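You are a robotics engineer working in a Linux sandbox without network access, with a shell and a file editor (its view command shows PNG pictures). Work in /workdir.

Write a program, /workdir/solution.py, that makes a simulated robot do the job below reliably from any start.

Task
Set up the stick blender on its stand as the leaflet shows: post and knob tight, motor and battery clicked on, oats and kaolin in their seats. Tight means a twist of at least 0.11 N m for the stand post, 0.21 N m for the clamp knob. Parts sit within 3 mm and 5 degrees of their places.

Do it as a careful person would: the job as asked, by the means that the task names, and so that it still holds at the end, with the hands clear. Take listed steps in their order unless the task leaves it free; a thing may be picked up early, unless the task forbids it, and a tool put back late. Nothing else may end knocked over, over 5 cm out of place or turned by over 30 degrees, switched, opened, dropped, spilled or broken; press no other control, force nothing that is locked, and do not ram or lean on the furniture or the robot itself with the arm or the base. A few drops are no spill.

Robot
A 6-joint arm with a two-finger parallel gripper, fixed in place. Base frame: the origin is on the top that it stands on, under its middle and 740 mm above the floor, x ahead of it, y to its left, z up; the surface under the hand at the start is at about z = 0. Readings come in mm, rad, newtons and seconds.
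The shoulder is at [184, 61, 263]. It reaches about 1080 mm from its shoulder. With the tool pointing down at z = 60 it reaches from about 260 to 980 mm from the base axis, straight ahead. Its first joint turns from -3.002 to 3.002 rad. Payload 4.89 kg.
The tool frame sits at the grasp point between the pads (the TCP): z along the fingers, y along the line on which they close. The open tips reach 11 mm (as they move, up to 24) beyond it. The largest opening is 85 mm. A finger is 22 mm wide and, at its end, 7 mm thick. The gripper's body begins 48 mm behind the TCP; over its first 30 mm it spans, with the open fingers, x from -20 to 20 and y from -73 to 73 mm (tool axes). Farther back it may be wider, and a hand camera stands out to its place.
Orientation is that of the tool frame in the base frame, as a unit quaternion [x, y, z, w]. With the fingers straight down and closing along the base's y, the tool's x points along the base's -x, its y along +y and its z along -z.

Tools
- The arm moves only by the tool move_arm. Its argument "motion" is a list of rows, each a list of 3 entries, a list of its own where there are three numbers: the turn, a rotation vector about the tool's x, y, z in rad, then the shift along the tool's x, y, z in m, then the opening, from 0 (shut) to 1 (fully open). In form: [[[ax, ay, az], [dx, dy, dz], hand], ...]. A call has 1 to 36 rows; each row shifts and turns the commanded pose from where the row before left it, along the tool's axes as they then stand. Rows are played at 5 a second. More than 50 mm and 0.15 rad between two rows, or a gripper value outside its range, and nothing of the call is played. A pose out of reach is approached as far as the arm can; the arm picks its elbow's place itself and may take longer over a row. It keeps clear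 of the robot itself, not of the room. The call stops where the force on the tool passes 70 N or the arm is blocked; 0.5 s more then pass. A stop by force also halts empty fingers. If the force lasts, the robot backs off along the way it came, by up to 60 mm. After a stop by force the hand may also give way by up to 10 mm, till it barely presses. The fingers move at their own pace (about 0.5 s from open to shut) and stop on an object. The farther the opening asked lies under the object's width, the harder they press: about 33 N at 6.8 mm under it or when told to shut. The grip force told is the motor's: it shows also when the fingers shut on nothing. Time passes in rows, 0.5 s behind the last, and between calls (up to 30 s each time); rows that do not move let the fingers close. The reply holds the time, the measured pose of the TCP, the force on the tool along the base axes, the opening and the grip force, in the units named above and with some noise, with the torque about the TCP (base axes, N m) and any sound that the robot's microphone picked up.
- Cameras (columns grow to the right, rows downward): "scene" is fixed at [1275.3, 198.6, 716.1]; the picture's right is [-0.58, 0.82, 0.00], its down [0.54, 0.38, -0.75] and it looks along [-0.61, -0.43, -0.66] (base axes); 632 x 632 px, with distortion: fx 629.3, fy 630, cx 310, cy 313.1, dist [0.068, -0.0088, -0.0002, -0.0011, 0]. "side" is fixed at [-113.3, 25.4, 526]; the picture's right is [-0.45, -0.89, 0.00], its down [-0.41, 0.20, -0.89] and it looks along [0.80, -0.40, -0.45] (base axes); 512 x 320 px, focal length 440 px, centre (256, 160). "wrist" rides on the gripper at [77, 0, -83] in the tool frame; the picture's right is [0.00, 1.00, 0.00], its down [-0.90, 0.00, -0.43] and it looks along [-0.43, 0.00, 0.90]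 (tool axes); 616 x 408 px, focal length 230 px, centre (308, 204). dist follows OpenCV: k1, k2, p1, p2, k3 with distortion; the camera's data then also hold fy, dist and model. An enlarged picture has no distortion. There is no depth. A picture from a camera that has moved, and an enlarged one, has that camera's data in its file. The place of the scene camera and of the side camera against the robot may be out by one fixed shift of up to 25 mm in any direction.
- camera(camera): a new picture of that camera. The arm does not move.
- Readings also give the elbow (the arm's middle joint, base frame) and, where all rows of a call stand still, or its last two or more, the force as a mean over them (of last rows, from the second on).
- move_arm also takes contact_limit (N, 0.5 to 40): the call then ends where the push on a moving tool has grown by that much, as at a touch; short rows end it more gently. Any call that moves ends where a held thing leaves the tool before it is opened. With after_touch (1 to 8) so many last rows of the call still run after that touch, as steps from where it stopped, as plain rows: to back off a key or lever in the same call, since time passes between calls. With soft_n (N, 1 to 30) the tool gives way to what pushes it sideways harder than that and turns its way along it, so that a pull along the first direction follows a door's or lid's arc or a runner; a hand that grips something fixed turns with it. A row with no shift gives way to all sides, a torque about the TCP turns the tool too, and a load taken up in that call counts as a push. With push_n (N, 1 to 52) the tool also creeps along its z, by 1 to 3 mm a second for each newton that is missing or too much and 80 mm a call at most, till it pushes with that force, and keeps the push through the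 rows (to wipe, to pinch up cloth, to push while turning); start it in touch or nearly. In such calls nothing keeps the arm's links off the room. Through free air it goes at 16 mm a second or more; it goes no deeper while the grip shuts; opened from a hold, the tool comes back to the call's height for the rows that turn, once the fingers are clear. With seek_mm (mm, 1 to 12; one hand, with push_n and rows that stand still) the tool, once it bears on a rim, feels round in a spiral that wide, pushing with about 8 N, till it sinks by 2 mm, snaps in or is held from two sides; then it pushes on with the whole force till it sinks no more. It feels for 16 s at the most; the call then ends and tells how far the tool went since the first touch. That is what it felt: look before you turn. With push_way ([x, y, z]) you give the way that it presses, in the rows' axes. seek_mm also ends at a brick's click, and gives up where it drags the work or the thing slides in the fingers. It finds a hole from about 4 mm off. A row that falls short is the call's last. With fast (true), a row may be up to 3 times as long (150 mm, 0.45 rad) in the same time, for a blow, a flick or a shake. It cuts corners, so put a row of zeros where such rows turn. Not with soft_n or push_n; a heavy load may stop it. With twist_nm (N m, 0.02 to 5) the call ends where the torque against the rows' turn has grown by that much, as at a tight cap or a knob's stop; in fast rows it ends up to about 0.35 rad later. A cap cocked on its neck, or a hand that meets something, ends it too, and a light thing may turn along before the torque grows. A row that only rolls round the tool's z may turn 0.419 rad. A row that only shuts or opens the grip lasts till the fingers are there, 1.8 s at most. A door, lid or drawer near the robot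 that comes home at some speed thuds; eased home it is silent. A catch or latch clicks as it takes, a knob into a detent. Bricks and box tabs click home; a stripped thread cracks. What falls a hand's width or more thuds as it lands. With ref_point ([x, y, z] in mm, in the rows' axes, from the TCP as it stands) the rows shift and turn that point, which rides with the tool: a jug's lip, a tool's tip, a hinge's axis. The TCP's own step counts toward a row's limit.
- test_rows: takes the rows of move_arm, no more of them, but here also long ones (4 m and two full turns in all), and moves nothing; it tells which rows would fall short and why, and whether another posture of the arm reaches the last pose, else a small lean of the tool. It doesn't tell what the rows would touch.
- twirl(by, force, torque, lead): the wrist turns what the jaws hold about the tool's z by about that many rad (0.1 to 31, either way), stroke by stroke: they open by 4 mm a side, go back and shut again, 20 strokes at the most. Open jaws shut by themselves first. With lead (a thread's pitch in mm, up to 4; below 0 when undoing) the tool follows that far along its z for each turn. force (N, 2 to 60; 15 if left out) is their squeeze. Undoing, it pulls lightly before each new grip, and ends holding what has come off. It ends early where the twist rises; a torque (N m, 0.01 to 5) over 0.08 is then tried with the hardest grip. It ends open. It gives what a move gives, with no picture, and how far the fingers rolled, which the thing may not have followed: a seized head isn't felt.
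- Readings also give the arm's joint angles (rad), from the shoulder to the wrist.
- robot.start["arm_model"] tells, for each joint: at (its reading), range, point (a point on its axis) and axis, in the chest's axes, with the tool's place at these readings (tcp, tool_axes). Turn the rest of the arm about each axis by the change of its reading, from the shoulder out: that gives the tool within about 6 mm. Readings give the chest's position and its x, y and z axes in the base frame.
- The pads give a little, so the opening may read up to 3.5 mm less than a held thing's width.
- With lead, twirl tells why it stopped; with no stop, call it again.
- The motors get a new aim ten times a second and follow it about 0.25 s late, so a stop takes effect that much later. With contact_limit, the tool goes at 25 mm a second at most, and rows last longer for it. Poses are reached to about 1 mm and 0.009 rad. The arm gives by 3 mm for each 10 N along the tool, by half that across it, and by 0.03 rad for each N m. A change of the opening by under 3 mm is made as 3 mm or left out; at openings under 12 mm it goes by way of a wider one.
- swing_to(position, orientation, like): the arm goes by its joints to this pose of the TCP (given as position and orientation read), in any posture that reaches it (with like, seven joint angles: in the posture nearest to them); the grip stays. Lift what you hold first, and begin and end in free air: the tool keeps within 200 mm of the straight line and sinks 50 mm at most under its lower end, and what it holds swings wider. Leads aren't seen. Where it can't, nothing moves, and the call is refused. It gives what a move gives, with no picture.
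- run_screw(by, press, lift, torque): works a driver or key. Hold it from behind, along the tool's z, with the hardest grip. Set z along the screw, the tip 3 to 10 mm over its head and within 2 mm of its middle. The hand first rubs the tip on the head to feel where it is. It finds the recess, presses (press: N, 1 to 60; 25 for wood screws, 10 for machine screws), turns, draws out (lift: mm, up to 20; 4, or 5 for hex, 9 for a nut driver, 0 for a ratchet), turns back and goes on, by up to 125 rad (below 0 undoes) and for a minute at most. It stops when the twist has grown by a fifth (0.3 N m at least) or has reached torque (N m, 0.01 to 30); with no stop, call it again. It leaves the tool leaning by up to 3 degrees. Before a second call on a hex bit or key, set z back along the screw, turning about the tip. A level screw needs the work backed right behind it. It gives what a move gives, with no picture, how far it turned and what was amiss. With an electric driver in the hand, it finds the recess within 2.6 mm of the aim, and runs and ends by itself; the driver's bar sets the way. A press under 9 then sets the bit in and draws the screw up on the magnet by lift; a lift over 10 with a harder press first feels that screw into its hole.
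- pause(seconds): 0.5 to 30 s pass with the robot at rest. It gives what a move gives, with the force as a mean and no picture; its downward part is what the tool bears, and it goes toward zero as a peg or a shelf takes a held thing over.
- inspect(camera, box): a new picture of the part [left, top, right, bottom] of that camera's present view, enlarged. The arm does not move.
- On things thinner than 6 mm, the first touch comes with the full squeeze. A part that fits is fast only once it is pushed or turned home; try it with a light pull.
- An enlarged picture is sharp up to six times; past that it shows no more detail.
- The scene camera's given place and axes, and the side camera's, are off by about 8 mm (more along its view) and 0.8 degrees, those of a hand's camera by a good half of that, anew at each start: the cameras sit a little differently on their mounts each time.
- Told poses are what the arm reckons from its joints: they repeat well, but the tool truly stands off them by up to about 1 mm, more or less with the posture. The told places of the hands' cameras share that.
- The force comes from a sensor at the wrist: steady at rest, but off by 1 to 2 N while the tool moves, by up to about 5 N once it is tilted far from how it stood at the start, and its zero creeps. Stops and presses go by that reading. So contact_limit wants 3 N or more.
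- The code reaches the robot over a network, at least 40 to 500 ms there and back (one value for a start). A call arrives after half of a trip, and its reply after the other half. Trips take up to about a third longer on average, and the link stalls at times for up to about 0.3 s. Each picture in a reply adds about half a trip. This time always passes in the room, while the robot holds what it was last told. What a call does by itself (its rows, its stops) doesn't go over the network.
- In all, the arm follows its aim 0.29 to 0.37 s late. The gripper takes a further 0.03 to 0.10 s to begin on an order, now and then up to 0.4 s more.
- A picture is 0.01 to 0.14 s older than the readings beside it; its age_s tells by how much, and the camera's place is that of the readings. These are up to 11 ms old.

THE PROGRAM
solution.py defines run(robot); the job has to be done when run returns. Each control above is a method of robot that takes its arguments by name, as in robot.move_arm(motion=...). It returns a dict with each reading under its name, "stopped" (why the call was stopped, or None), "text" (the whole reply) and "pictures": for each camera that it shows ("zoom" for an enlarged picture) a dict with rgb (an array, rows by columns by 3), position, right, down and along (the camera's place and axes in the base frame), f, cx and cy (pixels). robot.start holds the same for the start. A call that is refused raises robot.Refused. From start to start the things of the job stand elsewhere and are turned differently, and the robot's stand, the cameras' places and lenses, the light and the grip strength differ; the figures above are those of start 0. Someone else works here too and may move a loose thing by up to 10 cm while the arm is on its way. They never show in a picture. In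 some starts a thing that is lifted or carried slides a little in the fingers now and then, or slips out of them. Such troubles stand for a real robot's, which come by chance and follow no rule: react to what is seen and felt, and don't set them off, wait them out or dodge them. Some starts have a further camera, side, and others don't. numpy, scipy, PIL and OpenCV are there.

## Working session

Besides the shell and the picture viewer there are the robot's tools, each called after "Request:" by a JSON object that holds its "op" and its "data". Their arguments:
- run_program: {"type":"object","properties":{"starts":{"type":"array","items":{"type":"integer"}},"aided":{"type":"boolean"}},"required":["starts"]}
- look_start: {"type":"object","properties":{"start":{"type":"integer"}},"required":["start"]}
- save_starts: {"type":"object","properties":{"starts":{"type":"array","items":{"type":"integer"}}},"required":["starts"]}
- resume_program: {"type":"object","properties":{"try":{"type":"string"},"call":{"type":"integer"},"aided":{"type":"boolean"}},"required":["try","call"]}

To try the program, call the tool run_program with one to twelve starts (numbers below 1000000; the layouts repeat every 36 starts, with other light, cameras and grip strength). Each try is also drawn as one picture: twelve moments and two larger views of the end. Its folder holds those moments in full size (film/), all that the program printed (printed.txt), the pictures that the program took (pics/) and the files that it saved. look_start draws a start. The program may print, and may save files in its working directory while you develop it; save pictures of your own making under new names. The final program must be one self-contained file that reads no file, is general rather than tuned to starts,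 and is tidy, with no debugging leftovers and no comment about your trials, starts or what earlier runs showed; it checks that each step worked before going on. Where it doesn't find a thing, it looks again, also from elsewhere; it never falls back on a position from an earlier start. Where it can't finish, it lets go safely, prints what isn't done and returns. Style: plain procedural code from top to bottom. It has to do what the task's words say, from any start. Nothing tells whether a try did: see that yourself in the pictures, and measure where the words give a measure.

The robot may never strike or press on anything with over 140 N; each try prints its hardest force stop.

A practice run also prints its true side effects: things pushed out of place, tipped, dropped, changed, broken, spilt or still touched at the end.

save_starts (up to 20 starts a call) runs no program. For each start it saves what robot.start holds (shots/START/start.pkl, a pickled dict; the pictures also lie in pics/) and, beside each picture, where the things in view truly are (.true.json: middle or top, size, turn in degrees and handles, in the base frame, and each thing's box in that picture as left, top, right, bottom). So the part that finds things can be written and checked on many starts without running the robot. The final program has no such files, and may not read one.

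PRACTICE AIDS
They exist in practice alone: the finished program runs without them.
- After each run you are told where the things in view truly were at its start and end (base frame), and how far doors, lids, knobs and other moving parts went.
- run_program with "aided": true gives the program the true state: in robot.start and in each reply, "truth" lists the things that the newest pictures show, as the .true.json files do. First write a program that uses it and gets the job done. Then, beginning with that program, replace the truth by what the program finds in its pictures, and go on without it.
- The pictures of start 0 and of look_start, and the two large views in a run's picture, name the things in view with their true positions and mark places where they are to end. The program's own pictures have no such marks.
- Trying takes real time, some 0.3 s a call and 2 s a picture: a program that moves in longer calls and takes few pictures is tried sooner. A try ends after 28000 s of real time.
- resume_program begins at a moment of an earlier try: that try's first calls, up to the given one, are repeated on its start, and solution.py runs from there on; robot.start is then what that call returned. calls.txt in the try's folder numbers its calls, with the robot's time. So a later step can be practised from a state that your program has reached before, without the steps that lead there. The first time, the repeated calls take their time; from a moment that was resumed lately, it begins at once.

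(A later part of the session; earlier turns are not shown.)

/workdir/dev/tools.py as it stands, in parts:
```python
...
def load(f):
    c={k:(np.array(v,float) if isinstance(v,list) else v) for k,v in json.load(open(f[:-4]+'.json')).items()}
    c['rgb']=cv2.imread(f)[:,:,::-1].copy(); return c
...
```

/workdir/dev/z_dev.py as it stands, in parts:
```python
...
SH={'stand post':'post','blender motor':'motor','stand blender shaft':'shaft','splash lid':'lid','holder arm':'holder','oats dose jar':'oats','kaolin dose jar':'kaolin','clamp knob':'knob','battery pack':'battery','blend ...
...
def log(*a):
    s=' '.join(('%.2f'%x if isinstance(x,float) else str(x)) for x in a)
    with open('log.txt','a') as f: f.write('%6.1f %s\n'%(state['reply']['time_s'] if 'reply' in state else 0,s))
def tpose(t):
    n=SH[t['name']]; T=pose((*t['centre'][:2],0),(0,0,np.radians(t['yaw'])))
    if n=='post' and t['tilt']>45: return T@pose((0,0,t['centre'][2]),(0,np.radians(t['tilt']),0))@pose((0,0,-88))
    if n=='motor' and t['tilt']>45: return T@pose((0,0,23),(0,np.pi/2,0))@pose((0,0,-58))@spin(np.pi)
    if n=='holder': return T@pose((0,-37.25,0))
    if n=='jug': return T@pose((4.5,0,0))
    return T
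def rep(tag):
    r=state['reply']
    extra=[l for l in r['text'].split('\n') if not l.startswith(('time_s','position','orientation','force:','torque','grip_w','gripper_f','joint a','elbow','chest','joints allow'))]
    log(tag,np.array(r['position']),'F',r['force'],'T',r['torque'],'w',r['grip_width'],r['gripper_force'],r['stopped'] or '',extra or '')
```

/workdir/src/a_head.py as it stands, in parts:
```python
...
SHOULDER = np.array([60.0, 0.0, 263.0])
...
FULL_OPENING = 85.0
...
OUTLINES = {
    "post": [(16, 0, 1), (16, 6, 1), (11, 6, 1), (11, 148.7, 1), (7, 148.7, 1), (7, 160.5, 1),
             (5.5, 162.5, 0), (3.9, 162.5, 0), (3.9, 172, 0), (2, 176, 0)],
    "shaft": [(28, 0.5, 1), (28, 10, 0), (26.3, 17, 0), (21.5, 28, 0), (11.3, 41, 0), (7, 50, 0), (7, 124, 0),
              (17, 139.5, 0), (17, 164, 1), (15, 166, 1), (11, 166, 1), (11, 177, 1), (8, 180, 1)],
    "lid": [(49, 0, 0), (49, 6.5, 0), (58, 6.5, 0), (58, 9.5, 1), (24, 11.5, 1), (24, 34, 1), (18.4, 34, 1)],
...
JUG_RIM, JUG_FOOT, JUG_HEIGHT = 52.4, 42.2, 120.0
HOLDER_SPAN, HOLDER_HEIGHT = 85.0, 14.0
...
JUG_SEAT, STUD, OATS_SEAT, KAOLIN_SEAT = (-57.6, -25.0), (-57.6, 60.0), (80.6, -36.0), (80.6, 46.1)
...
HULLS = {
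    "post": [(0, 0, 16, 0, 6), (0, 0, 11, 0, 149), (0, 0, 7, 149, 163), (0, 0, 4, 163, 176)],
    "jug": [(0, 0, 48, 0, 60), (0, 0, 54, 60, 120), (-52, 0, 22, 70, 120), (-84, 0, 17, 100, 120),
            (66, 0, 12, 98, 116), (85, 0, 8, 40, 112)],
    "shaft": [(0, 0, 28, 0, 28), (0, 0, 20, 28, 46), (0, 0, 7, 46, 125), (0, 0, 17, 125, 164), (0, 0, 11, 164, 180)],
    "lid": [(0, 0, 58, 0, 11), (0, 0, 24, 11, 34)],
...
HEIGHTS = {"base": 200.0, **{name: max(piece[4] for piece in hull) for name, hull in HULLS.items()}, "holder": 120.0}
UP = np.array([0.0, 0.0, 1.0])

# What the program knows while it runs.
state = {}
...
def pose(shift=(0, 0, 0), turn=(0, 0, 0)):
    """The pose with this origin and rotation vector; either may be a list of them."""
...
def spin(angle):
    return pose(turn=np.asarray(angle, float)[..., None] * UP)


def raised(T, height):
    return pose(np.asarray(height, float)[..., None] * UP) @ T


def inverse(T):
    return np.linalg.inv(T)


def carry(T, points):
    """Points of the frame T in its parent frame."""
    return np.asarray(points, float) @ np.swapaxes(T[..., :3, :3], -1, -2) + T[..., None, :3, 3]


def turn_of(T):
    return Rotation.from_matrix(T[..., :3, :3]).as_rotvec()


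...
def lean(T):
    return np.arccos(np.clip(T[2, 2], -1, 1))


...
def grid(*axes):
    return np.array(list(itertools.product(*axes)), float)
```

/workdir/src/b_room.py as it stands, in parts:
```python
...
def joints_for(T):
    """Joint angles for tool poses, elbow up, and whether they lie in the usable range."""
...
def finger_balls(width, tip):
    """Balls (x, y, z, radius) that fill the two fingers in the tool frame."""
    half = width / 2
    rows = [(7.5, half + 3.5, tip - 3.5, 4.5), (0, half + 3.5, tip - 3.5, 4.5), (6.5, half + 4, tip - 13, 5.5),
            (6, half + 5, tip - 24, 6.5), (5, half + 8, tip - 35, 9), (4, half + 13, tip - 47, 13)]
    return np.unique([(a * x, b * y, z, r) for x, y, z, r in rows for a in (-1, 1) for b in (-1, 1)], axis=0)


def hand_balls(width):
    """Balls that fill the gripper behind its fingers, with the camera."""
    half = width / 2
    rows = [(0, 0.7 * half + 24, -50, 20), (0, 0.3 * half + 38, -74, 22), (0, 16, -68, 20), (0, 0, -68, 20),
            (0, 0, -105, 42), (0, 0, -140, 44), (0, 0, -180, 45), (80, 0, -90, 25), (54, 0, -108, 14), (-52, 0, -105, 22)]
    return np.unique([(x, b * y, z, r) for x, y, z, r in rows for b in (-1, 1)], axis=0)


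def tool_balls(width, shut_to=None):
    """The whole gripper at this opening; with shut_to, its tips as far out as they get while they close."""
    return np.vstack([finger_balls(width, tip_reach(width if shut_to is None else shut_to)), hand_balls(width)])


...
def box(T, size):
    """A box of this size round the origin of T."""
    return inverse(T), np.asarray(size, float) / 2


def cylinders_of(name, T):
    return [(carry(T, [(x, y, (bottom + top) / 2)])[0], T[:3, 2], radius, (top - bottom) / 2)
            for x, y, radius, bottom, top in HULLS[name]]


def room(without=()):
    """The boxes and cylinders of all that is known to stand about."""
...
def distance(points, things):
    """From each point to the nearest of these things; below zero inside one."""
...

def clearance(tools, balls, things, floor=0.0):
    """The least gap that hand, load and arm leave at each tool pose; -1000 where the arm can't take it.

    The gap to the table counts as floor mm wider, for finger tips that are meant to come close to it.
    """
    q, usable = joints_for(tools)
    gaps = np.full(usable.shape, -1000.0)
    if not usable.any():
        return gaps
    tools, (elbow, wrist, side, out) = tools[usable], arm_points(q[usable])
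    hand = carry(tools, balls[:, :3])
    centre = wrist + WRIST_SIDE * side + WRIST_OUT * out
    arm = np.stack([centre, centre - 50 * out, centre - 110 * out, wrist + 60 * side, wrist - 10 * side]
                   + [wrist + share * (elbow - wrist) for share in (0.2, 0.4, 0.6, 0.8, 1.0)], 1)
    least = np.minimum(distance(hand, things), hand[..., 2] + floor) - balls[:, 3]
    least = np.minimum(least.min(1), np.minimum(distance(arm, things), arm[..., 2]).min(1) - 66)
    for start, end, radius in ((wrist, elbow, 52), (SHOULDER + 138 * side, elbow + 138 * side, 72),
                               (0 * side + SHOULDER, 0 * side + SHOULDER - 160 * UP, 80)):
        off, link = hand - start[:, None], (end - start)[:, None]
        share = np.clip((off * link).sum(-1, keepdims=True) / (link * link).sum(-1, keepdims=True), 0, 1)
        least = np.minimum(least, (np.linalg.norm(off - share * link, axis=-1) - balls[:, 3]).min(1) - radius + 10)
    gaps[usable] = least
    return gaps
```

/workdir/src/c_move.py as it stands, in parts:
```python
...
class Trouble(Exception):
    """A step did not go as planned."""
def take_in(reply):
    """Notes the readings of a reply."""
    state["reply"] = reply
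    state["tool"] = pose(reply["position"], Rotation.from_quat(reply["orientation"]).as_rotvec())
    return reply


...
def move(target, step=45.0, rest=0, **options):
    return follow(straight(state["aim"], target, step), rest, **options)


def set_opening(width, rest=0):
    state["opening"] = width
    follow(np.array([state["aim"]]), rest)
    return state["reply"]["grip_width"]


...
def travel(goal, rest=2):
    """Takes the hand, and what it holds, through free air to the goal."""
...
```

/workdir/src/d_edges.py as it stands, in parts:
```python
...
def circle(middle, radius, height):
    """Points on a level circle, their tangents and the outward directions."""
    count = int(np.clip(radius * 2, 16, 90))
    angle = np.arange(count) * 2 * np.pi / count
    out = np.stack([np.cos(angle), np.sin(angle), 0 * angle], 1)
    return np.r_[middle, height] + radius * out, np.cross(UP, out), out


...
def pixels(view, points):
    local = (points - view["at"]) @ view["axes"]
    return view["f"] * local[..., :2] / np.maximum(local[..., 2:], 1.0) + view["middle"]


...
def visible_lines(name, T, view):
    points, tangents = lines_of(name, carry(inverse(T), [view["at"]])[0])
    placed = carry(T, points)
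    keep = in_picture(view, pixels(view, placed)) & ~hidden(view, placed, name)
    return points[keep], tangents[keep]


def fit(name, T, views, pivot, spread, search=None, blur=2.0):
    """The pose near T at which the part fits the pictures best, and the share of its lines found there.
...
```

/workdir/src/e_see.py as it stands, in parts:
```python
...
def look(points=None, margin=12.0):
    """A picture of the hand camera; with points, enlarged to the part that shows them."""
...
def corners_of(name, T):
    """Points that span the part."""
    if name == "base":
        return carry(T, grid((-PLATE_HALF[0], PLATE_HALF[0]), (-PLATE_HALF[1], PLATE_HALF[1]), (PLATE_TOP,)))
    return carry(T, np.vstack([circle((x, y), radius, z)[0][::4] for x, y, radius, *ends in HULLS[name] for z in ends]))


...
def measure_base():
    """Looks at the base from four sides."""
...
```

```bash
cd /workdir && cat src/e_see.py dev/z_dev.py dev/env.py dev/e5.py dev/build.sh dev/mont.py
```

```text
# ---------------------------------------------------------------- pictures

def corrected(view):
    """The view with the hand camera's measured seat put in for the told one."""
    seat = state["seat"]
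    at = view["told_at"] - state["told_shift"] + view["told_axes"] @ seat[:3]
    return dict(view, at=at, axes=view["told_axes"] @ pose(turn=seat[3:])[:3, :3])


def as_view(picture):
    axes = Rotation.from_matrix(np.stack([picture["right"], picture["down"], picture["along"]], 1)).as_matrix()
    lab = cv2.GaussianBlur(cv2.cvtColor(np.float32(picture["rgb"]) / 255, cv2.COLOR_RGB2Lab), (0, 0), 0.8)
    grain = np.median(np.linalg.norm(lab[:, 2:] - lab[:, :-2], axis=2)) / 2
    at = np.array(picture["position"], float)
    return {"rgb": np.asarray(picture["rgb"]), "lab": lab, "grain": 0.35 + 1.6 * grain, "f": picture["f"],
            "middle": np.array([picture["cx"], picture["cy"]]) - 0.5, "at": at, "axes": axes, "told_at": at, "told_axes": axes,
            "fingers": np.zeros((0, 4))}


def look(points=None, margin=12.0):
    """A picture of the hand camera; with points, enlarged to the part that shows them."""
    robot, tool = state["robot"], state["tool"]
    picture = None
    if points is not None:
        whole = state["robot"].start["pictures"]["wrist"]
        size = np.array(np.shape(whole["rgb"])[1::-1], float)
        guess = {"at": carry(tool, [CAMERA_AT])[0], "axes": tool[:3, :3] @ CAMERA_AXES, "f": whole["f"], "middle": size / 2}
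        uv = np.clip(pixels(guess, points), 0, size)
        half = (np.ptp(uv, axis=0) / 2 + margin * zoom_at(guess, points) + 4)
        half = size / 2 * np.clip((half / (size / 2)).max(), 1 / 6, 1)
        middle = np.clip((uv.min(0) + uv.max(0)) / 2, half, size - half)
        if half[0] < 0.45 * size[0]:
            picture = robot.inspect(camera="wrist", box=[int(k) for k in np.r_[middle - half, middle + half]])["pictures"]["zoom"]
    if picture is None:
        picture = robot.camera(camera="wrist")["pictures"]["wrist"]
    view = as_view(picture)
    turned = view["axes"] @ CAMERA_AXES.T
    view["shift"] = view["at"] - turned @ CAMERA_AT - tool[:3, 3]
    view["tool"] = pose(view["at"] - state["told_shift"] - turned @ CAMERA_AT, Rotation.from_matrix(turned).as_rotvec())
    balls = tool_balls(state["reply"]["grip_width"])
    balls = balls[(balls[:, 2] > -80) & (balls[:, 0] < 30)]
    view["fingers"] = np.c_[carry(view["tool"], balls[:, :3]), balls[:, 3]]
    view["held"] = state["held"] and (state["held"][0], view["tool"] @ state["held"][1])
    return corrected(view)


def behind_fingers(view, points):
    ray = unit(points - view["at"])
    off = view["fingers"][:, :3] - view["at"]
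    along = ray @ off.T
    miss = (off ** 2).sum(1) - along ** 2
    nearer = along < np.linalg.norm(points - view["at"], axis=-1, keepdims=True) + 2
    return ((miss < (view["fingers"][:, 3] + 1) ** 2) & nearer).any(-1)


def hidden(view, points, name):
    """Which points of the named part lie behind the fingers or behind another thing."""
    boxes, cylinders = room(without=(name, "jug", "base"))
    if view.get("held") and view["held"][0] not in (name, "jug"):
        cylinders += cylinders_of(*view["held"])
    reach = np.linalg.norm(view["at"] - points, axis=1, keepdims=True)
    rays = points[:, None] + unit(view["at"] - points)[:, None] * np.minimum(np.arange(3, 240, 8.0), reach - 5)[..., None]
    return (distance(rays, (boxes, cylinders)) < -0.5).any(1) | behind_fingers(view, points)


def corners_of(name, T):
    """Points that span the part."""
    if name == "base":
        return carry(T, grid((-PLATE_HALF[0], PLATE_HALF[0]), (-PLATE_HALF[1], PLATE_HALF[1]), (PLATE_TOP,)))
    return carry(T, np.vstack([circle((x, y), radius, z)[0][::4] for x, y, radius, *ends in HULLS[name] for z in ends]))


def facing(bearing, tilt=0.0, roll=0.0):
    """The tool's turn with the camera on the near side, leaning by tilt toward the bearing and rolled."""
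    return spin(bearing) @ pose(turn=(0, np.pi - tilt, 0)) @ spin(roll)


def bearing_of(point):
    return np.arctan2(point[1] - SHOULDER[1], point[0] - SHOULDER[0])


def calibrate(views):
    """Measures the hand camera's seat, and the base, from pictures of the base taken from several sides."""
    state["told_shift"] = np.mean([view["shift"] for view in views], 0)
    base = state["poses"]["base"]
    search = grid(np.arange(-15, 16, 3.0), np.arange(-15, 16, 3.0), [0], [0], [0], np.arange(-0.09, 0.091, 0.03))
    apparent = []
    for view in map(corrected, views):
        T, _ = fit("base", base, [view], base, (10, 10, 0, 0, 0, 0.1), search, blur=4.0)
        apparent.append(fit("base", T, [view], T, (5, 5, 6, 0.01, 0.01, 0.02), blur=3.0))
    good = [(view, T) for view, (T, share) in zip(views, apparent) if share > 0.45]
    if len(good) < 3:
        return False

    def misfit(values, matches):
        state["seat"] = values[3:]
        T = base @ pose((*values[:2], 0), (0, 0, values[2]))
        gaps = [((pixels(corrected(view), carry(T, points)) - uv) * across).sum(1) * clear
                for view, points, uv, across, clear in matches]
        return np.concatenate(gaps + [0.3 * values[3:] / (5, 5, 5, 0.008, 0.008, 0.008)])

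    values = np.r_[0, 0, 0, state["seat"]]
    for reach, scale in ((1.0, 3.0), (1.2, 0.4), (0.8, 0.25)):
        matches = []
        for view, T in good:
            points, tangents = visible_lines("base", T, corrected(view))
            matches.append((view, points) + nearest_edges(corrected(view), carry(T, points), tangents @ T[:3, :3].T, reach))
        values = least_squares(misfit, values, loss="soft_l1", f_scale=scale, x_scale="jac", args=(matches,), max_nfev=25).x
        gaps = misfit(values, matches)
        good = [(view, base @ pose((*values[:2], 0), (0, 0, values[2]))) for view, _ in good]
    state["poses"]["base"] = good[0][1]
    return np.median(np.abs(gaps)) < 0.3


def measure_base():
    """Looks at the base from four sides."""
    base = state["poses"]["base"]
    bearing = bearing_of(base[:3, 3])
    views = []
    for roll, height in ((2.5, 290), (1.3, 240), (0.0, 290), (-1.6, 240)):
        turn = facing(bearing, 0, roll)
        for more in (0, 50, 100):
            goal = aloft(pose(base[:3, 3] + (height + more) * UP - 45 * turn[:3, 0]) @ turn, 0, 2000)
            if clearance(goal[None], tool_balls(FULL_OPENING), room())[0] > 25:
                travel(goal, rest=3)
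                views.append(look(corners_of("base", base)))
                break
    if not calibrate(views):
        raise Trouble("the base could not be measured")


# ---------------------------------------------------------------- DEV ONLY
import time, pickle, traceback
np.set_printoptions(precision=2, suppress=True, linewidth=170)
SH={'stand post':'post','blender motor':'motor','stand blender shaft':'shaft','splash lid':'lid','holder arm':'holder','oats dose jar':'oats','kaolin dose jar':'kaolin','clamp knob':'knob','battery pack':'battery','blending jug':'jug','blender stand base':'base'}
LOG=[]
def log(*a):
    s=' '.join(('%.2f'%x if isinstance(x,float) else str(x)) for x in a)
    with open('log.txt','a') as f: f.write('%6.1f %s\n'%(state['reply']['time_s'] if 'reply' in state else 0,s))
def tpose(t):
    n=SH[t['name']]; T=pose((*t['centre'][:2],0),(0,0,np.radians(t['yaw'])))
    if n=='post' and t['tilt']>45: return T@pose((0,0,t['centre'][2]),(0,np.radians(t['tilt']),0))@pose((0,0,-88))
    if n=='motor' and t['tilt']>45: return T@pose((0,0,23),(0,np.pi/2,0))@pose((0,0,-58))@spin(np.pi)
    if n=='holder': return T@pose((0,-37.25,0))
    if n=='jug': return T@pose((4.5,0,0))
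    return T
def rep(tag):
    r=state['reply']
    extra=[l for l in r['text'].split('\n') if not l.startswith(('time_s','position','orientation','force:','torque','grip_w','gripper_f','joint a','elbow','chest','joints allow'))]
    log(tag,np.array(r['position']),'F',r['force'],'T',r['torque'],'w',r['grip_width'],r['gripper_force'],r['stopped'] or '',extra or '')
import glob
for _f in sorted(glob.glob('/workdir/src/*.py')): exec(compile(open(_f).read(),_f,'exec'))
exec(open('/workdir/dev/z_dev.py').read())
def log(*a): print(*[('%.2f'%x if isinstance(x,float) else x) for x in a])
def run(robot):
    state.update(robot=robot,poses={},fixtures=[],clutter=[],held=None,seat=np.zeros(6),told_shift=np.zeros(3),opening=85.)
    take_in(robot.start); state['aim']=state['tool']
    for t in robot.start['truth']:
        if t['name'] in SH: state['poses'][SH[t['name']]]=tpose(t)
    state['fixtures']=[box(pose((600,-600,133)),(1200,193,265))]
    t=time.process_time(); B=state['poses']['base']
    measure_base(); log('cal',state['seat'],state['told_shift'],state['poses']['base'][:3,3]-B[:3,3],time.process_time()-t)
    sc=as_view(robot.start['pictures']['scene']); P=np.array([700,-100,300.]); az=np.arctan2(*(sc['at']-P)[1::-1])
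    out=[]
    for roll,w in ((0,85),(0,46),(0,20),(0,0),(np.pi/2,85)):
        T=pose(P)@facing(az+np.pi,0.,roll)
        T=pose((760,-60,120))@facing(az+np.pi+roll,0)
        if not joints_for(T)[1]: T=T@spin(np.pi)
        travel(T); set_opening(w,2); rep('w')
        u=pixels(sc,T[:3,3]+[0,0,70]); h=sc['f']*130/np.linalg.norm(sc['at']-T[:3,3])
        v=as_view(robot.inspect(camera='scene',box=[int(k) for k in np.r_[u-h,u+h].clip(0,632)])['pictures']['zoom'])
        b=tool_balls(state['reply']['grip_width']); im=v['rgb'][:,:,::-1].copy()
        out.append((v,state['tool'],state['reply']['grip_width'],look()))
    for w in (85,46,20,0):
        set_opening(w); travel(pose((760,-60,40))@facing(0)); move(pose((760,-60,5))@facing(0),1.5,contact_limit=4); rep('touch %d'%w); move(raised(state['tool'],20))
    pickle.dump(out,open('g.pkl','wb'))
#!/bin/bash
cd /workdir; cat src/*.py "${@/#/dev/}" > solution.py; python3 -m py_compile solution.py
import sys, cv2, numpy as np
# usage: mont.py out cols width files...
out,cols,w=sys.argv[1],int(sys.argv[2]),int(sys.argv[3]); fs=sys.argv[4:]
ims=[]
for f in fs:
    im=cv2.imread(f); im=cv2.resize(im,(w,int(im.shape[0]*w/im.shape[1])),interpolation=cv2.INTER_AREA)
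    cv2.putText(im,f.split('/')[-1][:-4],(4,14),0,.45,(0,0,255),1); ims.append(im)
rows=[]
for i in range(0,len(ims),cols):
    r=ims[i:i+cols]; h=max(x.shape[0] for x in r)
    r=[np.pad(x,((0,h-x.shape[0]),(0,0),(0,0))) for x in r]+[np.zeros((h,w,3),np.uint8)]*(cols-len(r))
    rows.append(np.hstack(r))
cv2.imwrite(out,np.vstack(rows))
```

View /workdir/start0/pics/000_scene.png

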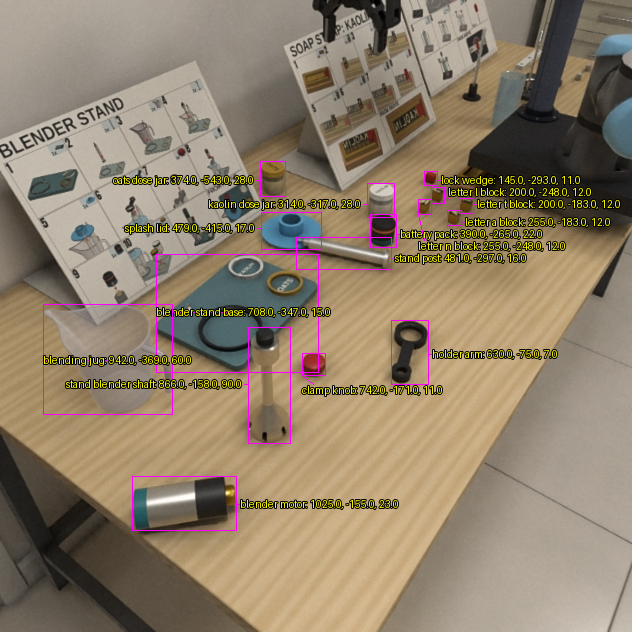

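```bash
cd /workdir && python3 - <<'E'
import json,glob
t=json.load(open(glob.glob('shots/0/pics/*scene.true.json')[0]))
print(type(t)); 
for x in (t if isinstance(t,list) else t['things']): print(x)
E
ls runs/009_start0; nproc; free -g
```

```text
<class 'dict'>
{'name': 'blender stand base', 'centre': [708.0, -347.0, 15.0], 'size': [235.0, 170.0, 29.0], 'yaw': -176.0, 'tilt': 0, 'foot_top_z': [0.0, 29.0], 'box': [156, 254, 318, 372]}
{'name': 'blending jug', 'centre': [942.0, -369.0, 60.0], 'size': [193.0, 107.0, 120.0], 'yaw': 103.0, 'tilt': 0, 'foot_top_z': [0.0, 120.0], 'handles': [[922.0, -281.0, 80.0]], 'box': [43, 304, 172, 414]}
{'name': 'stand blender shaft', 'centre': [866.0, -158.0, 90.0], 'size': [56.0, 56.0, 180.0], 'yaw': 146.0, 'tilt': 0, 'foot_top_z': [0.0, 180.0], 'box': [248, 327, 290, 443]}
{'name': 'splash lid', 'centre': [479.0, -415.0, 17.0], 'size': [116.0, 116.0, 34.0], 'yaw': 180.0, 'tilt': 0, 'foot_top_z': [0.0, 34.0], 'box': [261, 212, 321, 249]}
{'name': 'holder arm', 'centre': [630.0, -75.0, 7.0], 'size': [52.0, 126.0, 14.0], 'yaw': -70.0, 'tilt': 0, 'foot_top_z': [0.0, 14.0], 'box': [391, 320, 428, 384]}
{'name': 'oats dose jar', 'centre': [374.0, -543.0, 28.0], 'size': [48.0, 48.0, 55.0], 'yaw': 74.0, 'tilt': 0, 'foot_top_z': [0.0, 55.0], 'box': [260, 161, 285, 196]}
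{'name': 'kaolin dose jar', 'centre': [314.0, -317.0, 28.0], 'size': [48.0, 48.0, 55.0], 'yaw': 174.0, 'tilt': 0, 'foot_top_z': [0.0, 55.0], 'box': [367, 183, 394, 217]}
{'name': 'stand post', 'centre': [481.0, -297.0, 16.0], 'size': [32.0, 32.0, 176.0], 'yaw': 18.0, 'tilt': 90, 'foot_top_z': [-4.0, 36.0], 'box': [296, 237, 391, 269]}
{'name': 'clamp knob', 'centre': [742.0, -171.0, 11.0], 'size': [33.0, 33.0, 21.0], 'yaw': -163.0, 'tilt': 0, 'foot_top_z': [0.0, 21.0], 'box': [302, 353, 325, 375]}
{'name': 'blender motor', 'centre': [1025.0, -155.0, 23.0], 'size': [46.0, 46.0, 116.0], 'yaw': 136.0, 'tilt': 90, 'foot_top_z': [0.0, 46.0], 'box': [132, 476, 236, 530]}
{'name': 'battery pack', 'centre': [390.0, -265.0, 22.0], 'size': [46.0, 46.0, 44.0], 'yaw': -178.0, 'tilt': 0, 'foot_top_z': [0.0, 44.0], 'box': [370, 214, 396, 247]}
{'name': 'letter n block', 'centre': [255.0, -248.0, 12.0], 'size': [14.0, 20.0, 24.0], 'yaw': -90.0, 'tilt': 0, 'foot_top_z': [0.0, 25.0], 'box': [418, 199, 431, 214]}
{'name': 'letter l block', 'centre': [200.0, -248.0, 12.0], 'size': [14.0, 20.0, 24.0], 'yaw': 0.0, 'tilt': 0, 'foot_top_z': [0.0, 25.0], 'box': [431, 187, 444, 203]}
{'name': 'letter a block', 'centre': [255.0, -183.0, 12.0], 'size': [14.0, 20.0, 24.0], 'yaw': 180.0, 'tilt': 0, 'foot_top_z': [0.0, 25.0], 'box': [447, 210, 461, 225]}
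{'name': 'lock wedge', 'centre': [145.0, -293.0, 11.0], 'size': [14.0, 20.0, 21.0], 'yaw': 180.0, 'tilt': 0, 'foot_top_z': [0.0, 21.0], 'box': [424, 171, 437, 185]}
{'name': 'letter t block', 'centre': [200.0, -183.0, 12.0], 'size': [14.0, 20.0, 24.0], 'yaw': 180.0, 'tilt': 0, 'foot_top_z': [0.0, 25.0], 'box': [459, 198, 473, 213]}
calls.txt
film
film.png
g.pkl
log.txt
pics
printed.txt
solution.py
2
               total        used        free      shared  buff/cache   available
Mem:               3           0           3           0           0           3
Swap:              0           0           0
```

```bash
cd /workdir && python3 - <<'E'
import re
s=open('src/b_room.py').read()
old=s[s.index('    rows = [(7.5, half + 3.5'):s.index('    return np.unique([(a * x, b * y, z, r)')]
new='''    rows = [(7.5, half + 3.5, tip - 3.5, 4), (0, half + 3.5, tip - 3.5, 4), (6.5, half + 4.5, tip - 12, 5.5),
            (5.5, half + 7, tip - 22, 7), (5, half + 9, tip - 34, 9.5), (4, half + 13, tip - 47, 13)]
'''
s=s.replace(old,new)
s=s.replace("(0, 0.7 * half + 24, -50, 20), (0, 0.3 * half + 38, -74, 22)","(0, 0.7 * half + 24, -50, 20), (0, 0.25 * half + 42, -76, 22)")
open('src/b_room.py','w').write(s)
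E
cat > src/f_plan.py <<'E'
# ---------------------------------------------------------------- choosing a grip

def upright(T):
    return lean(T) < 0.3


def grips_for(name, for_seat):
    """Tool poses in the part's frame that hold it, and how unwelcome each is."""
    down = pose(turn=(0, np.pi, 0))
    if name == "jug":
        angle, tilt, flip = grid(np.radians([-95, -80, -65, -50, -35, 35, 50, 65, 80, 95]),
                                 np.radians(np.arange(-50, 51, 10)), (0, np.pi)).T
        wall = spin(angle - np.pi / 2) @ pose((0, JUG_RIM, JUG_HEIGHT), (-(JUG_RIM - JUG_FOOT) / JUG_HEIGHT, 0, 0))
        grips = wall @ pose((0, 0, -6)) @ pose(turn=tilt[:, None] * (0, 1, 0)) @ down @ spin(flip)
        return grips, 12 * np.abs(tilt) + 2 * np.abs(np.abs(angle) - 1.2)
    if name == "holder":
        tilt, back, flip = grid(np.radians(np.arange(-40, 41, 10)), (18.5, 21, 23.5), (0, np.pi)).T
        grips = pose((0, 46, HOLDER_HEIGHT / 2), (0, 0, np.pi / 2)) @ pose(turn=tilt[:, None] * (0, 1, 0)) @ down @ spin(flip)
        return grips @ pose(-back[:, None] * UP), 12 * np.abs(tilt) + 0.8 * back
    height, back = GRIP_HEIGHTS[name]
    angles = np.radians(np.arange(0, 360, 15))
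    if for_seat:
        if name == "motor":
            angles = np.radians([-30, -15, 0, 15, 30, 150, 165, 180, 195, 210])
        tilts = [0] if name in TWISTS else np.radians(np.arange(-40, 41, 10))
        angle, tilt, back = grid(angles, tilts, (back, back + 3, back + 6)).T
        cost = 12 * np.abs(tilt) + 0.8 * back
    else:
        height = MIDDLES[name]
        angle, tilt, back = grid(angles, np.radians(np.arange(-135, 136, 15)), np.arange(0, 19, 3)).T
        cost = 2 * np.abs(tilt) + 0.5 * back
    grips = spin(angle) @ pose((0, 0, height)) @ pose(turn=tilt[:, None] * (0, 1, 0)) @ down @ pose(-back[:, None] * UP)
    palm = hand_balls(WIDTHS[name])
    free = (distance(carry(grips, palm[:, :3]), ([], cylinders_of(name, np.eye(4)))) - palm[:, 3]).min(1) > 1
    return grips[free], cost[free]


def open_for(name):
    return min(WIDTHS[name] + 26, FULL_OPENING)


def cost_at(tools, name, rise, things):
    """How unwelcome it is to take or leave the part at these tool poses; infinite where it can't be done."""
    balls = tool_balls(open_for(name), WIDTHS[name])
    cost = np.zeros(len(tools))
    for back, height, least in ((0, 0, 1.0), (BACK_OFF, 0, 4.0), (0, rise, 4.0), (BACK_OFF / 3, 0, 2.0),
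                                (2 * BACK_OFF / 3, 0, 3.0), (0, rise / 2, 2.0)):
        left = np.isfinite(cost)
        there = raised(tools[left] @ pose((0, 0, -back)), height)
        gaps = clearance(there, balls, things, wide_floor=True)
        q = joints_for(there)[0]
        strain = 12 * np.maximum(0.45 - q[:, 2], 0) + 4 * np.maximum(np.abs(q[:, 5]) - 2.4, 0) + 0.05 * np.abs(q[:, 5])
        cost[left] += np.where(gaps > least, 0.25 * np.maximum(14 - gaps, 0) + strain, np.inf)
    return cost


def plan_carry(name, places, dislike, rise, for_seat):
    """The best grip that takes the part and leaves it at one of the places, and that place; or None."""
    T, things = state["poses"][name], room(without=(name,))
    grips, cost = grips_for(name, for_seat)
    tools = T @ grips
    cost = cost + 10 * np.abs(tools[:, 2, 1]) * (name != "jug") + 4 * np.arccos(np.clip(-tools[:, 2, 2], -1, 1)) ** 2
    cost = cost + cost_at(tools, name, LIFT, things)
    order = np.argsort(cost)[:np.isfinite(cost).sum()]
    best, plan = np.inf, None
    for first in range(0, len(order), 16):
        batch = order[first:first + 16]
        if cost[batch[0]] >= best - 2:
            break
        tools = (places[:, None] @ grips[batch]).reshape(-1, 4, 4)
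        total = cost_at(tools, name, rise, things) + 4 * np.arccos(np.clip(-tools[:, 2, 2], -1, 1)) ** 2
        total = total.reshape(len(places), -1) + dislike[:, None] + cost[batch]
        place, grip = np.unravel_index(total.argmin(), total.shape)
        if total[place, grip] < best:
            best, plan = total[place, grip], (grips[batch[grip]], places[place])
    return plan


def free_spots(name):
    """Points of the bare table, in easy reach and among the parts, with the most room round them."""
    spots = np.c_[grid(np.arange(-900, 901, 20), np.arange(-900, 901, 20)), np.zeros(91 * 91)]
    away = np.linalg.norm(spots[:, :2] - SHOULDER[:2], axis=1)
    inside = np.array([cv2.pointPolygonTest(state["table"], (x, y), True) for x, y, _ in spots])
    keep = (away > 420) & (away < 800) & (inside > 0)
    spots, away, inside = spots[keep], away[keep], inside[keep]
    things = room(without=(name,))
    gaps = np.minimum(distance(spots + 15 * UP, things), distance(spots + 120 * UP, things) - 30)
    girth = max(np.hypot(x, y) + radius for x, y, radius, *_ in HULLS[name])
    score = np.minimum(gaps - girth, 90) - 0.15 * np.abs(away - 620) + 0.3 * np.minimum(inside, 50) - 1000 * (gaps < girth + 15)
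    chosen = []
    while len(chosen) < 5 and score.max() > -500:
        chosen.append(spots[score.argmax()])
        score[np.linalg.norm(spots - chosen[-1], axis=1) < 70] = -1000
    return np.array(chosen).reshape(-1, 3)


def lying(name):
    """The pose of a turned part that has rolled onto its side, with its middle over the origin."""
    outline = np.array(OUTLINES[name], float)
    tilts = np.radians(np.arange(50, 130, 0.1))
    depth = (outline[:, :1] * np.sin(tilts) - (outline[:, 1:2] - MIDDLES[name]) * np.cos(tilts)).max(0)
    dips = np.flatnonzero((depth[1:-1] <= depth[:-2]) & (depth[1:-1] <= depth[2:])) + 1
    best = dips[np.abs(tilts[dips] - np.pi / 2).argmin()]
    return pose((0, 0, depth[best]), (0, tilts[best], 0)) @ pose((0, 0, -MIDDLES[name]))


def plan_halt(name):
    """A grip and a place on the table from which the part is easier to take."""
    spots = free_spots(name)
    spot, angle = grid(range(len(spots)), np.radians(np.arange(0, 360, 30))).reshape(-1, 2).T
    places = pose(spots[spot.astype(int)]) @ spin(angle)
    plan = plan_carry(name, places, 0.7 * spot, LIFT, False)
    if plan is None and name in MIDDLES and name != "lid":
        T = state["poses"][name]
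        roll = 0 if upright(T) else np.arctan2(T[2, 1], -T[2, 0])
        plan = plan_carry(name, places @ lying(name) @ spin(-roll), 0.7 * spot, LIFT, False)
    return plan


E
python3 - <<'E'
s=open('/workdir/src/a_head.py').read()
s=s.replace('''UP = np.array([0.0, 0.0, 1.0])
''','''
# Where the parts are held: width, the height of the pads' aim with how far the TCP stays behind it, height of the middle.
WIDTHS = {"post": 22, "jug": 4, "shaft": 34, "lid": 48, "holder": 18, "knob": 33.5, "motor": 46, "battery": 46,
          "oats": 48, "kaolin": 48}
GRIP_HEIGHTS = {"post": (136, 0), "shaft": (153, 3), "lid": (24, 12), "knob": (12, 14), "motor": (82, 0), "battery": (28, 3),
                "oats": (36, 3), "kaolin": (36, 3)}
MIDDLES = {"post": 84, "shaft": 150, "lid": 24, "knob": 12, "motor": 48, "battery": 24, "oats": 30, "kaolin": 30}
TWISTS = {"post": 0.11, "knob": 0.21}
BACK_OFF, LIFT = 75.0, 40.0
UP = np.array([0.0, 0.0, 1.0])
''')
open('/workdir/src/a_head.py','w').write(s)
s=open('/workdir/src/b_room.py').read()
s=s.replace('''def clearance(tools, balls, things, floor=0.0):
    """The least gap that hand, load and arm leave at each tool pose; -1000 where the arm can't take it.

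    The gap to the table counts as floor mm wider, for finger tips that are meant to come close to it.
    """''','''def near(things, points, reach):
    """Those of the things that may come within reach of the points."""
    low, high = points.reshape(-1, 3).min(0) - reach, points.reshape(-1, 3).max(0) + reach
    return things[0], [piece for piece in things[1]
                       if np.linalg.norm(piece[0] - np.clip(piece[0], low, high)) < np.hypot(piece[2], piece[3])]


def clearance(tools, balls, things, wide_floor=False):
    """The least gap that hand, load and arm leave at each tool pose; -1000 where the arm can't take it.

    With wide_floor, the finger tips' gap to the table, whose height is well known, counts tenfold.
    """''')
s=s.replace('''    least = np.minimum(distance(hand, things), hand[..., 2] + floor) - balls[:, 3]
    least = np.minimum(least.min(1), np.minimum(distance(arm, things), arm[..., 2]).min(1) - 66)''','''    floor = hand[..., 2] - balls[:, 3]
    if wide_floor:
        floor = np.where(balls[:, 3] < 8, 10 * (floor - 1), floor - 3)
    least = np.minimum(distance(hand, near(things, hand, 90)) - balls[:, 3], floor)
    least = np.minimum(least.min(1), np.minimum(distance(arm, near(things, arm, 110)), arm[..., 2]).min(1) - 66)''')
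open('/workdir/src/b_room.py','w').write(s)
E
cat > dev/t_plan.py <<'E'
exec(open('/workdir/dev/env.py').read())
import json,sys
def load(s):
    state.update(poses={},fixtures=[],clutter=[],held=None)
    seen={}
    for f in glob.glob(f'/workdir/shots/{s}/pics/*.true.json'):
        d=json.load(open(f))
        for t in d['things']: seen[t['name']]=t
    for n,t in seen.items():
        if n in SH: state['poses'][SH[n]]=tpose(t)
    return seen
for s in range(24):
    seen=load(s); print(s,len(state['poses']),[ (n,t['centre'],t['size'],t['yaw']) for n,t in seen.items() if n not in SH and 'block' not in n and 'wedge' not in n][:3], set(SH.values())-set(state['poses']))
E
python3 dev/t_plan.py
```

```text
0 11 [] set()
1 11 [] set()
2 11 [] set()
3 11 [('soap stamp leaflet', [85.0, -517.0, 133.0], [420.0, 193.0, 265.0], 180.0)] set()
4 11 [] set()
5 11 [] set()
6 11 [] set()
7 11 [] set()
8 11 [] set()
9 11 [('blender stand leaflet', [655.0, -542.0, 133.0], [420.0, 193.0, 265.0], 180.0)] set()
10 11 [('soap stamp leaflet', [35.0, -517.0, 133.0], [420.0, 193.0, 265.0], 180.0), ('blender stand leaflet', [655.0, -592.0, 133.0], [420.0, 193.0, 265.0], 180.0)] set()
11 11 [] set()
12 11 [] set()
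13 11 [('blender stand leaflet', [666.0, -543.0, 133.0], [420.0, 193.0, 265.0], 178.0), ('soap stamp leaflet', [35.0, -467.0, 133.0], [420.0, 193.0, 265.0], 180.0)] set()
14 11 [('soap stamp leaflet', [135.0, -467.0, 133.0], [420.0, 193.0, 265.0], 180.0)] set()
15 11 [('soap stamp leaflet', [-305.0, -355.0, 133.0], [420.0, 193.0, 265.0], 135.0)] set()
16 11 [] set()
17 11 [] set()
18 11 [] set()
19 11 [('soap stamp leaflet', [85.0, -467.0, 133.0], [420.0, 193.0, 265.0], 180.0), ('blender stand leaflet', [705.0, -542.0, 133.0], [420.0, 193.0, 265.0], 180.0)] set()
20 11 [] set()
21 11 [] set()
22 11 [] set()
23 11 [] set()
```

```bash
cd /workdir && cat > src/g_hand.py <<'E'
# ---------------------------------------------------------------- taking and leaving a part

def on_table(name, T, views, leeway):
    """Fits a part that rests on the table, within leeway mm of the pose T."""
    middle = carry(T, [(0, 0, MIDDLES.get(name, 0))])[0]
    turns = name in ("jug", "holder", "base") or not upright(T)
    steps = np.linspace(-leeway, leeway, 9)
    search = grid(steps, steps, [0], [0], [0], np.linspace(-1, 1, 5) * leeway / 80 if turns else [0])
    return fit(name, T, views, pose(middle), (leeway, leeway, 0, 0, 0, turns * leeway / 60), search, blur=max(leeway / 4, 1.5))


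def in_hand(leeway=6.0):
    """Measures how the part sits in the fingers; True if the picture shows it there."""
    name, held = state["held"]
    view = look(corners_of(name, state["tool"] @ held), 10 + leeway)
    steps = np.linspace(-1, 1, 7)
    search = grid(leeway * steps, [0], leeway * steps, [0], leeway / 60 * steps, [0])
    loose = 0.03 if name in ("jug", "holder") else 0
    T, share = fit(name, view["tool"] @ held, [view], view["tool"],
                   (leeway / 2, 0.5, leeway / 2, 0.003 + loose, leeway / 120, loose), search, blur=max(leeway / 3, 1.5))
    if share > 0.25:
        state["held"] = name, inverse(view["tool"]) @ T
    return share > 0.25


def approach(name, plan_for):
    """Takes the open hand to where it has the part in view, right before a grip that plan_for gives."""
    for _ in range(4):
        plan = plan_for()
        if plan is None:
            return None
        before = state["poses"][name]
        set_opening(open_for(name))
        travel(before @ plan[0] @ pose((0, 0, -BACK_OFF)), rest=3)
        T, share = on_table(name, before, [look(corners_of(name, before), 25)], 12)
        if share < 0.3:
            search_for(name)
            continue
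        state["poses"][name] = T
        if np.isfinite(cost_at((T @ plan[0])[None], name, LIFT, room(without=(name,)))[0]):
            return plan
    raise Trouble(f"the {name} was not found where the hand came for it")


def grasp(name, grip):
    """Goes in along the fingers and shuts them on the part."""
    tool = state["poses"][name] @ grip
    move(tool @ pose((0, 0, -BACK_OFF)))
    if not move(tool, 5.0, rest=2, contact_limit=5):
        move(tool @ pose((0, 0, -BACK_OFF)))
        raise Trouble(f"the hand met something on its way to the {name}")
    width = set_opening(max(WIDTHS[name] - 14, 0), rest=2)
    if not WIDTHS[name] - 5 < width < WIDTHS[name] + 6:
        let_go(name)
        raise Trouble(f"the fingers missed the {name}")
    state["held"] = name, inverse(tool) @ state["poses"].pop(name)


def let_go(name):
    """Opens the fingers and draws them back."""
    if state["held"]:
        state["poses"][name] = state["tool"] @ state["held"][1]
        state["held"] = None
    set_opening(open_for(name), rest=1)
    move(state["aim"] @ pose((0, 0, -BACK_OFF)), 15.0, rest=2)


def lift(name):
    if not (move(raised(state["aim"], LIFT), 10.0, rest=2) and in_hand()):
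        raise Trouble(f"the {name} slipped from the fingers")


def lower(place, rise, above=6.0):
    """Brings the held part over its place and down till it touches; gives how high over the place it stopped."""
    name = state["held"][0]
    travel(raised(place, rise) @ inverse(state["held"][1]))
    if not in_hand():
        raise Trouble(f"the {name} slipped from the fingers")
    tool = place @ inverse(state["held"][1])
    move(raised(tool, rise), rest=2)
    if move(raised(tool, above), 3.0, contact_limit=4):
        move(raised(tool, -4), 1.0, contact_limit=4)
    return (state["tool"] @ state["held"][1])[2, 3] - place[2, 3]


def take(name, places, dislike, rise):
    """Takes the part with a grip that suits one of the places, setting it down in between if need be."""
    for _ in range(4):
        plan = approach(name, lambda: plan_carry(name, places, dislike, rise, True))
        halt = plan is None
        if halt:
            plan = approach(name, lambda: plan_halt(name))
        if plan is None:
            break
        grasp(name, plan[0])
        lift(name)
        if not halt:
            return plan[1]
        lower(plan[1], LIFT)
        let_go(name)
    raise Trouble(f"there is no way to take the {name}")


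E
cat >> dev/z_dev.py <<'E'
def dev_wrap():
    g=globals()
    import sys
    ti=g['take_in']
    def take_in_(reply):
        r=ti(reply); fr=sys._getframe(1); names=[]
        while fr and len(names)<4:
            if fr.f_code.co_name not in('follow','run','take_in_'): names.append(fr.f_code.co_name)
            fr=fr.f_back
        rep('<'.join(names[:3])); return r
    g['take_in']=take_in_
    ft=g['fit']
    def fit_(name,T,views,*a,**k):
        t=time.process_time(); U,share=ft(name,T,views,*a,**k)
        log('  fit',sys._getframe(1).f_code.co_name,name,'share',float(share),'at',U[:3,3],'moved',U[:3,3]-T[:3,3],'turn',np.degrees(turn_of(U@inverse(T))),'cpu',time.process_time()-t)
        if state.get('draw',True):
            v=views[0]; im=v['rgb'][:,:,::-1].copy()
            for P,c in((T,(0,0,255)),(U,(0,255,0))):
                for u in pixels(v,carry(P,visible_lines(name,P,v)[0])): cv2.circle(im,(int(u[0]*8),int(u[1]*8)),6,c,-1,cv2.LINE_AA,3)
            state['nfit']=state.get('nfit',0)+1
            cv2.imwrite('f%03d_%s_%s.jpg'%(state['nfit'],name,sys._getframe(1).f_code.co_name),im)
        return U,share
    g['fit']=fit_
    pc=g['plan_carry']
    def plan_carry_(name,*a,**k):
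        t=time.process_time(); p=pc(name,*a,**k)
        if p is None: log('  plan',name,None,time.process_time()-t)
        else:
            A=state['poses'][name]@p[0]; B=p[1]@p[0]
            log('  plan',name,'pick',A[:3,3],A[:3,2],'place',B[:3,3],B[:3,2],time.process_time()-t)
        return p
    g['plan_carry']=plan_carry_
def dev_begin(robot):
    dev_wrap()
    state.update(robot=robot,poses={},fixtures=[],clutter=[],held=None,seat=np.zeros(6),told_shift=np.zeros(3),opening=85.)
    take_in(robot.start); state['aim']=state['tool']
    for t in robot.start['truth']:
        if t['name'] in SH: state['poses'][SH[t['name']]]=tpose(t)
    state['table']=cv2.convexHull(np.float32([T[:2,3] for T in state['poses'].values()]))
    state['fixtures']=[box(pose((800,-575,110),(np.radians(27),0,0)),(500,20,330)),box(pose((0,-520,130)),(520,190,265)),box(pose((500,-750,500)),(3000,100,1000))]
def dev_save():
    pickle.dump({k:v for k,v in state.items() if k not in('robot','reply')},open('state.pkl','wb'))
E
cat > dev/e6.py <<'E'
def search_for(name): raise Trouble('lost '+name)
def run(robot):
    dev_begin(robot)
    try:
        measure_base()
        B=state['poses']['base']
        places=B@pose((*STUD,29))@spin(np.radians(np.arange(0,360,15)))
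        place=take('post',places,np.zeros(24),20)
        log('high',lower(place,20,4))
        log('STATE',repr(state['poses']['base'].tolist()))
        for k in range(4):
            take_in(robot.twirl(by=6,force=15,torque=0.16,lead=1.5)); log(state['reply']['text'])
            look()
    except Trouble as e: print('trouble',e)
E
dev/build.sh z_dev.py e6.py
```

```text
(no output)
```

Request:
{"op": "run_program", "data": {"starts": [0], "aided": true}}

```text
start 0: the program ran to its end; ended at 32 s after 11 calls; force stops 0; side effects: none; picture: runs/010_start0/film.png
truly, at the start (base frame, mm): blender stand base middle [708.0, -347.0, 15.0], turned -176.0 degrees; blending jug middle [942.0, -369.0, 60.0], turned 103.0 degrees; stand blender shaft middle [866.0, -158.0, 90.0], turned 146.0 degrees; splash lid middle [479.0, -415.0, 17.0], turned 180.0 degrees; holder arm middle [630.0, -75.0, 7.0], turned -70.0 degrees; oats dose jar middle [374.0, -543.0, 28.0], turned 74.0 degrees; kaolin dose jar middle [314.0, -317.0, 28.0], turned 174.0 degrees; stand post middle [481.0, -297.0, 16.0], turned 18.0 degrees; clamp knob middle [742.0, -171.0, 11.0], turned -163.0 degrees; blender motor middle [1025.0, -155.0, 23.0], turned 136.0 degrees; battery pack middle [390.0, -265.0, 22.0], turned -178.0 degrees; letter n block middle [255.0, -248.0, 12.0], turned -90.0 degrees; letter l block middle [200.0, -248.0, 12.0], turned 0.0 degrees; letter a block middle [255.0, -183.0, 12.0], turned 180.0 degrees; lock wedge middle [145.0, -293.0, 11.0], turned 180.0 degrees; letter t block middle [200.0, -183.0, 12.0], turned 180.0 degrees
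truly, at the end (base frame, mm): blender stand base middle [708.0, -347.0, 15.0], turned -176.0 degrees; blending jug middle [942.0, -369.0, 60.0], turned 103.0 degrees; stand blender shaft middle [866.0, -158.0, 90.0], turned 146.0 degrees; splash lid middle [479.0, -415.0, 17.0], turned 180.0 degrees; holder arm middle [630.0, -75.0, 7.0], turned -70.0 degrees; oats dose jar middle [374.0, -543.0, 28.0], turned 74.0 degrees; kaolin dose jar middle [314.0, -317.0, 28.0], turned 174.0 degrees; stand post middle [481.0, -297.0, 16.0], turned 18.0 degrees; clamp knob middle [742.0, -171.0, 11.0], turned -163.0 degrees; blender motor middle [1025.0, -155.0, 23.0], turned 136.0 degrees; battery pack middle [390.0, -265.0, 22.0], turned -178.0 degrees; letter n block middle [255.0, -248.0, 12.0], turned -90.0 degrees; letter a block middle [255.0, -183.0, 12.0], turned 180.0 degrees; blender stand leaflet middle [663.0, -598.0, 133.0], turned 180.0 degrees; letter l block middle [200.0, -248.0, 12.0], turned 0.0 degrees; letter t block middle [200.0, -183.0, 12.0], turned 180.0 degrees
trouble lost post
```

```bash
cd /workdir && cut -c1-220 runs/010_start0/log.txt | tail -12; ls runs/010_start0; cp runs/010_start0/f009* /tmp/a.jpg
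```

```text
  20.2   fit calibrate base share 0.79 at [ 707.46 -348.05    1.62] moved [ 0.14 -0.08  1.62] turn [ 0.05 -0.26 -0.01] cpu 0.30
  20.2   fit calibrate base share 0.58 at [ 709.2  -347.89    0.  ] moved [ 1.2  -0.89  0.  ] turn [0.   0.   0.59] cpu 0.77
  20.2   fit calibrate base share 0.83 at [ 708.74 -348.04    2.01] moved [-0.46 -0.15  2.01] turn [0.37 0.36 0.04] cpu 0.17
  20.2   fit calibrate base share 0.63 at [ 709.11 -346.35    0.  ] moved [1.11 0.65 0.  ] turn [0.   0.   0.56] cpu 0.62
  20.2   fit calibrate base share 0.80 at [ 708.76 -346.47    1.97] moved [-0.36 -0.12  1.97] turn [-0.11  0.63  0.07] cpu 0.16
  20.2   fit calibrate base share 0.63 at [ 707.74 -345.04    0.  ] moved [-0.26  1.96  0.  ] turn [0.   0.   0.68] cpu 0.54
  20.2   fit calibrate base share 0.85 at [ 707.37 -345.54    2.14] moved [-0.37 -0.5   2.14] turn [-0.86  0.23  0.02] cpu 0.21
  20.2   plan post None 0.01
  20.2   plan post pick [ 487.28 -294.96   26.61] [-0.67 -0.22 -0.71] place [ 514.7  -190.81   94.61] [ 0.35 -0.61 -0.71] 0.25
  27.8 set_opening<approach<take [ 728.3 -306.7  240.2] F [0.3, -0.4, 0.4] T [0.06, 0.04, 0.02] w 48.10 0.10  ['mean force: [0.29, -0.28, 0.34]']
  31.6 travel<approach<take [ 537.6 -277.4   79.8] F [-0.8, -0.1, 1.4] T [0.07, -0.22, -0.09] w 48.10 0.10  ['mean force: [-1.25, -0.22, 1.32]']
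  31.6   fit on_table post share 0.13 at [ 405.15 -299.12   16.  ] moved [ 7.84 25.07  0.  ] turn [ 0.    0.   -9.28] cpu 0.44
calls.txt
f001_base_calibrate.jpg
f002_base_calibrate.jpg
f003_base_calibrate.jpg
f004_base_calibrate.jpg
f005_base_calibrate.jpg
f006_base_calibrate.jpg
f007_base_calibrate.jpg
f008_base_calibrate.jpg
f009_post_on_table.jpg
film
film.png
log.txt
pics
printed.txt
solution.py
```

View /tmp/a.jpg

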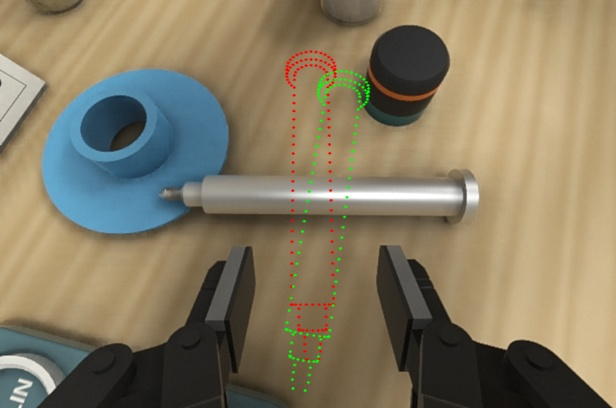

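```bash
cd /workdir && python3 - <<'E'
s=open('dev/z_dev.py').read()
s=s.replace("return T@pose((0,0,t['centre'][2]),(0,np.radians(t['tilt']),0))@pose((0,0,-88))","return T@spin(-np.pi/2)@pose((0,0,t['centre'][2]),(0,np.radians(t['tilt']),0))@pose((0,0,-88)) if 'reply' not in state else T@spin(-np.pi/2)@lying('post')@pose((0,0,-4))")
s=s.replace("box(pose((800,-575,110),(np.radians(27),0,0)),(500,20,330))","box(pose((700,-575,110),(np.radians(27),0,0)),(560,20,330))")
open('dev/z_dev.py','w').write(s)
E
python3 - <<'E'
exec(open('/workdir/dev/env.py').read())
for n in ('post','shaft','motor','knob','oats','battery'): print(n,lying(n)[:3,3],np.degrees(lean(lying(n))))
E
dev/build.sh z_dev.py e6.py
```

```text
post [-83.95   0.    16.2 ] 92.0000000000006
shaft [-149.62    0.     28.68] 94.1000000000006
motor [-48.   0.  23.] 90.00000000000057
knob [-12.     0.    16.89] 90.90000000000057
oats [-30.    0.   23.5] 89.20000000000056
battery [-24.   0.  23.] 90.00000000000057
```

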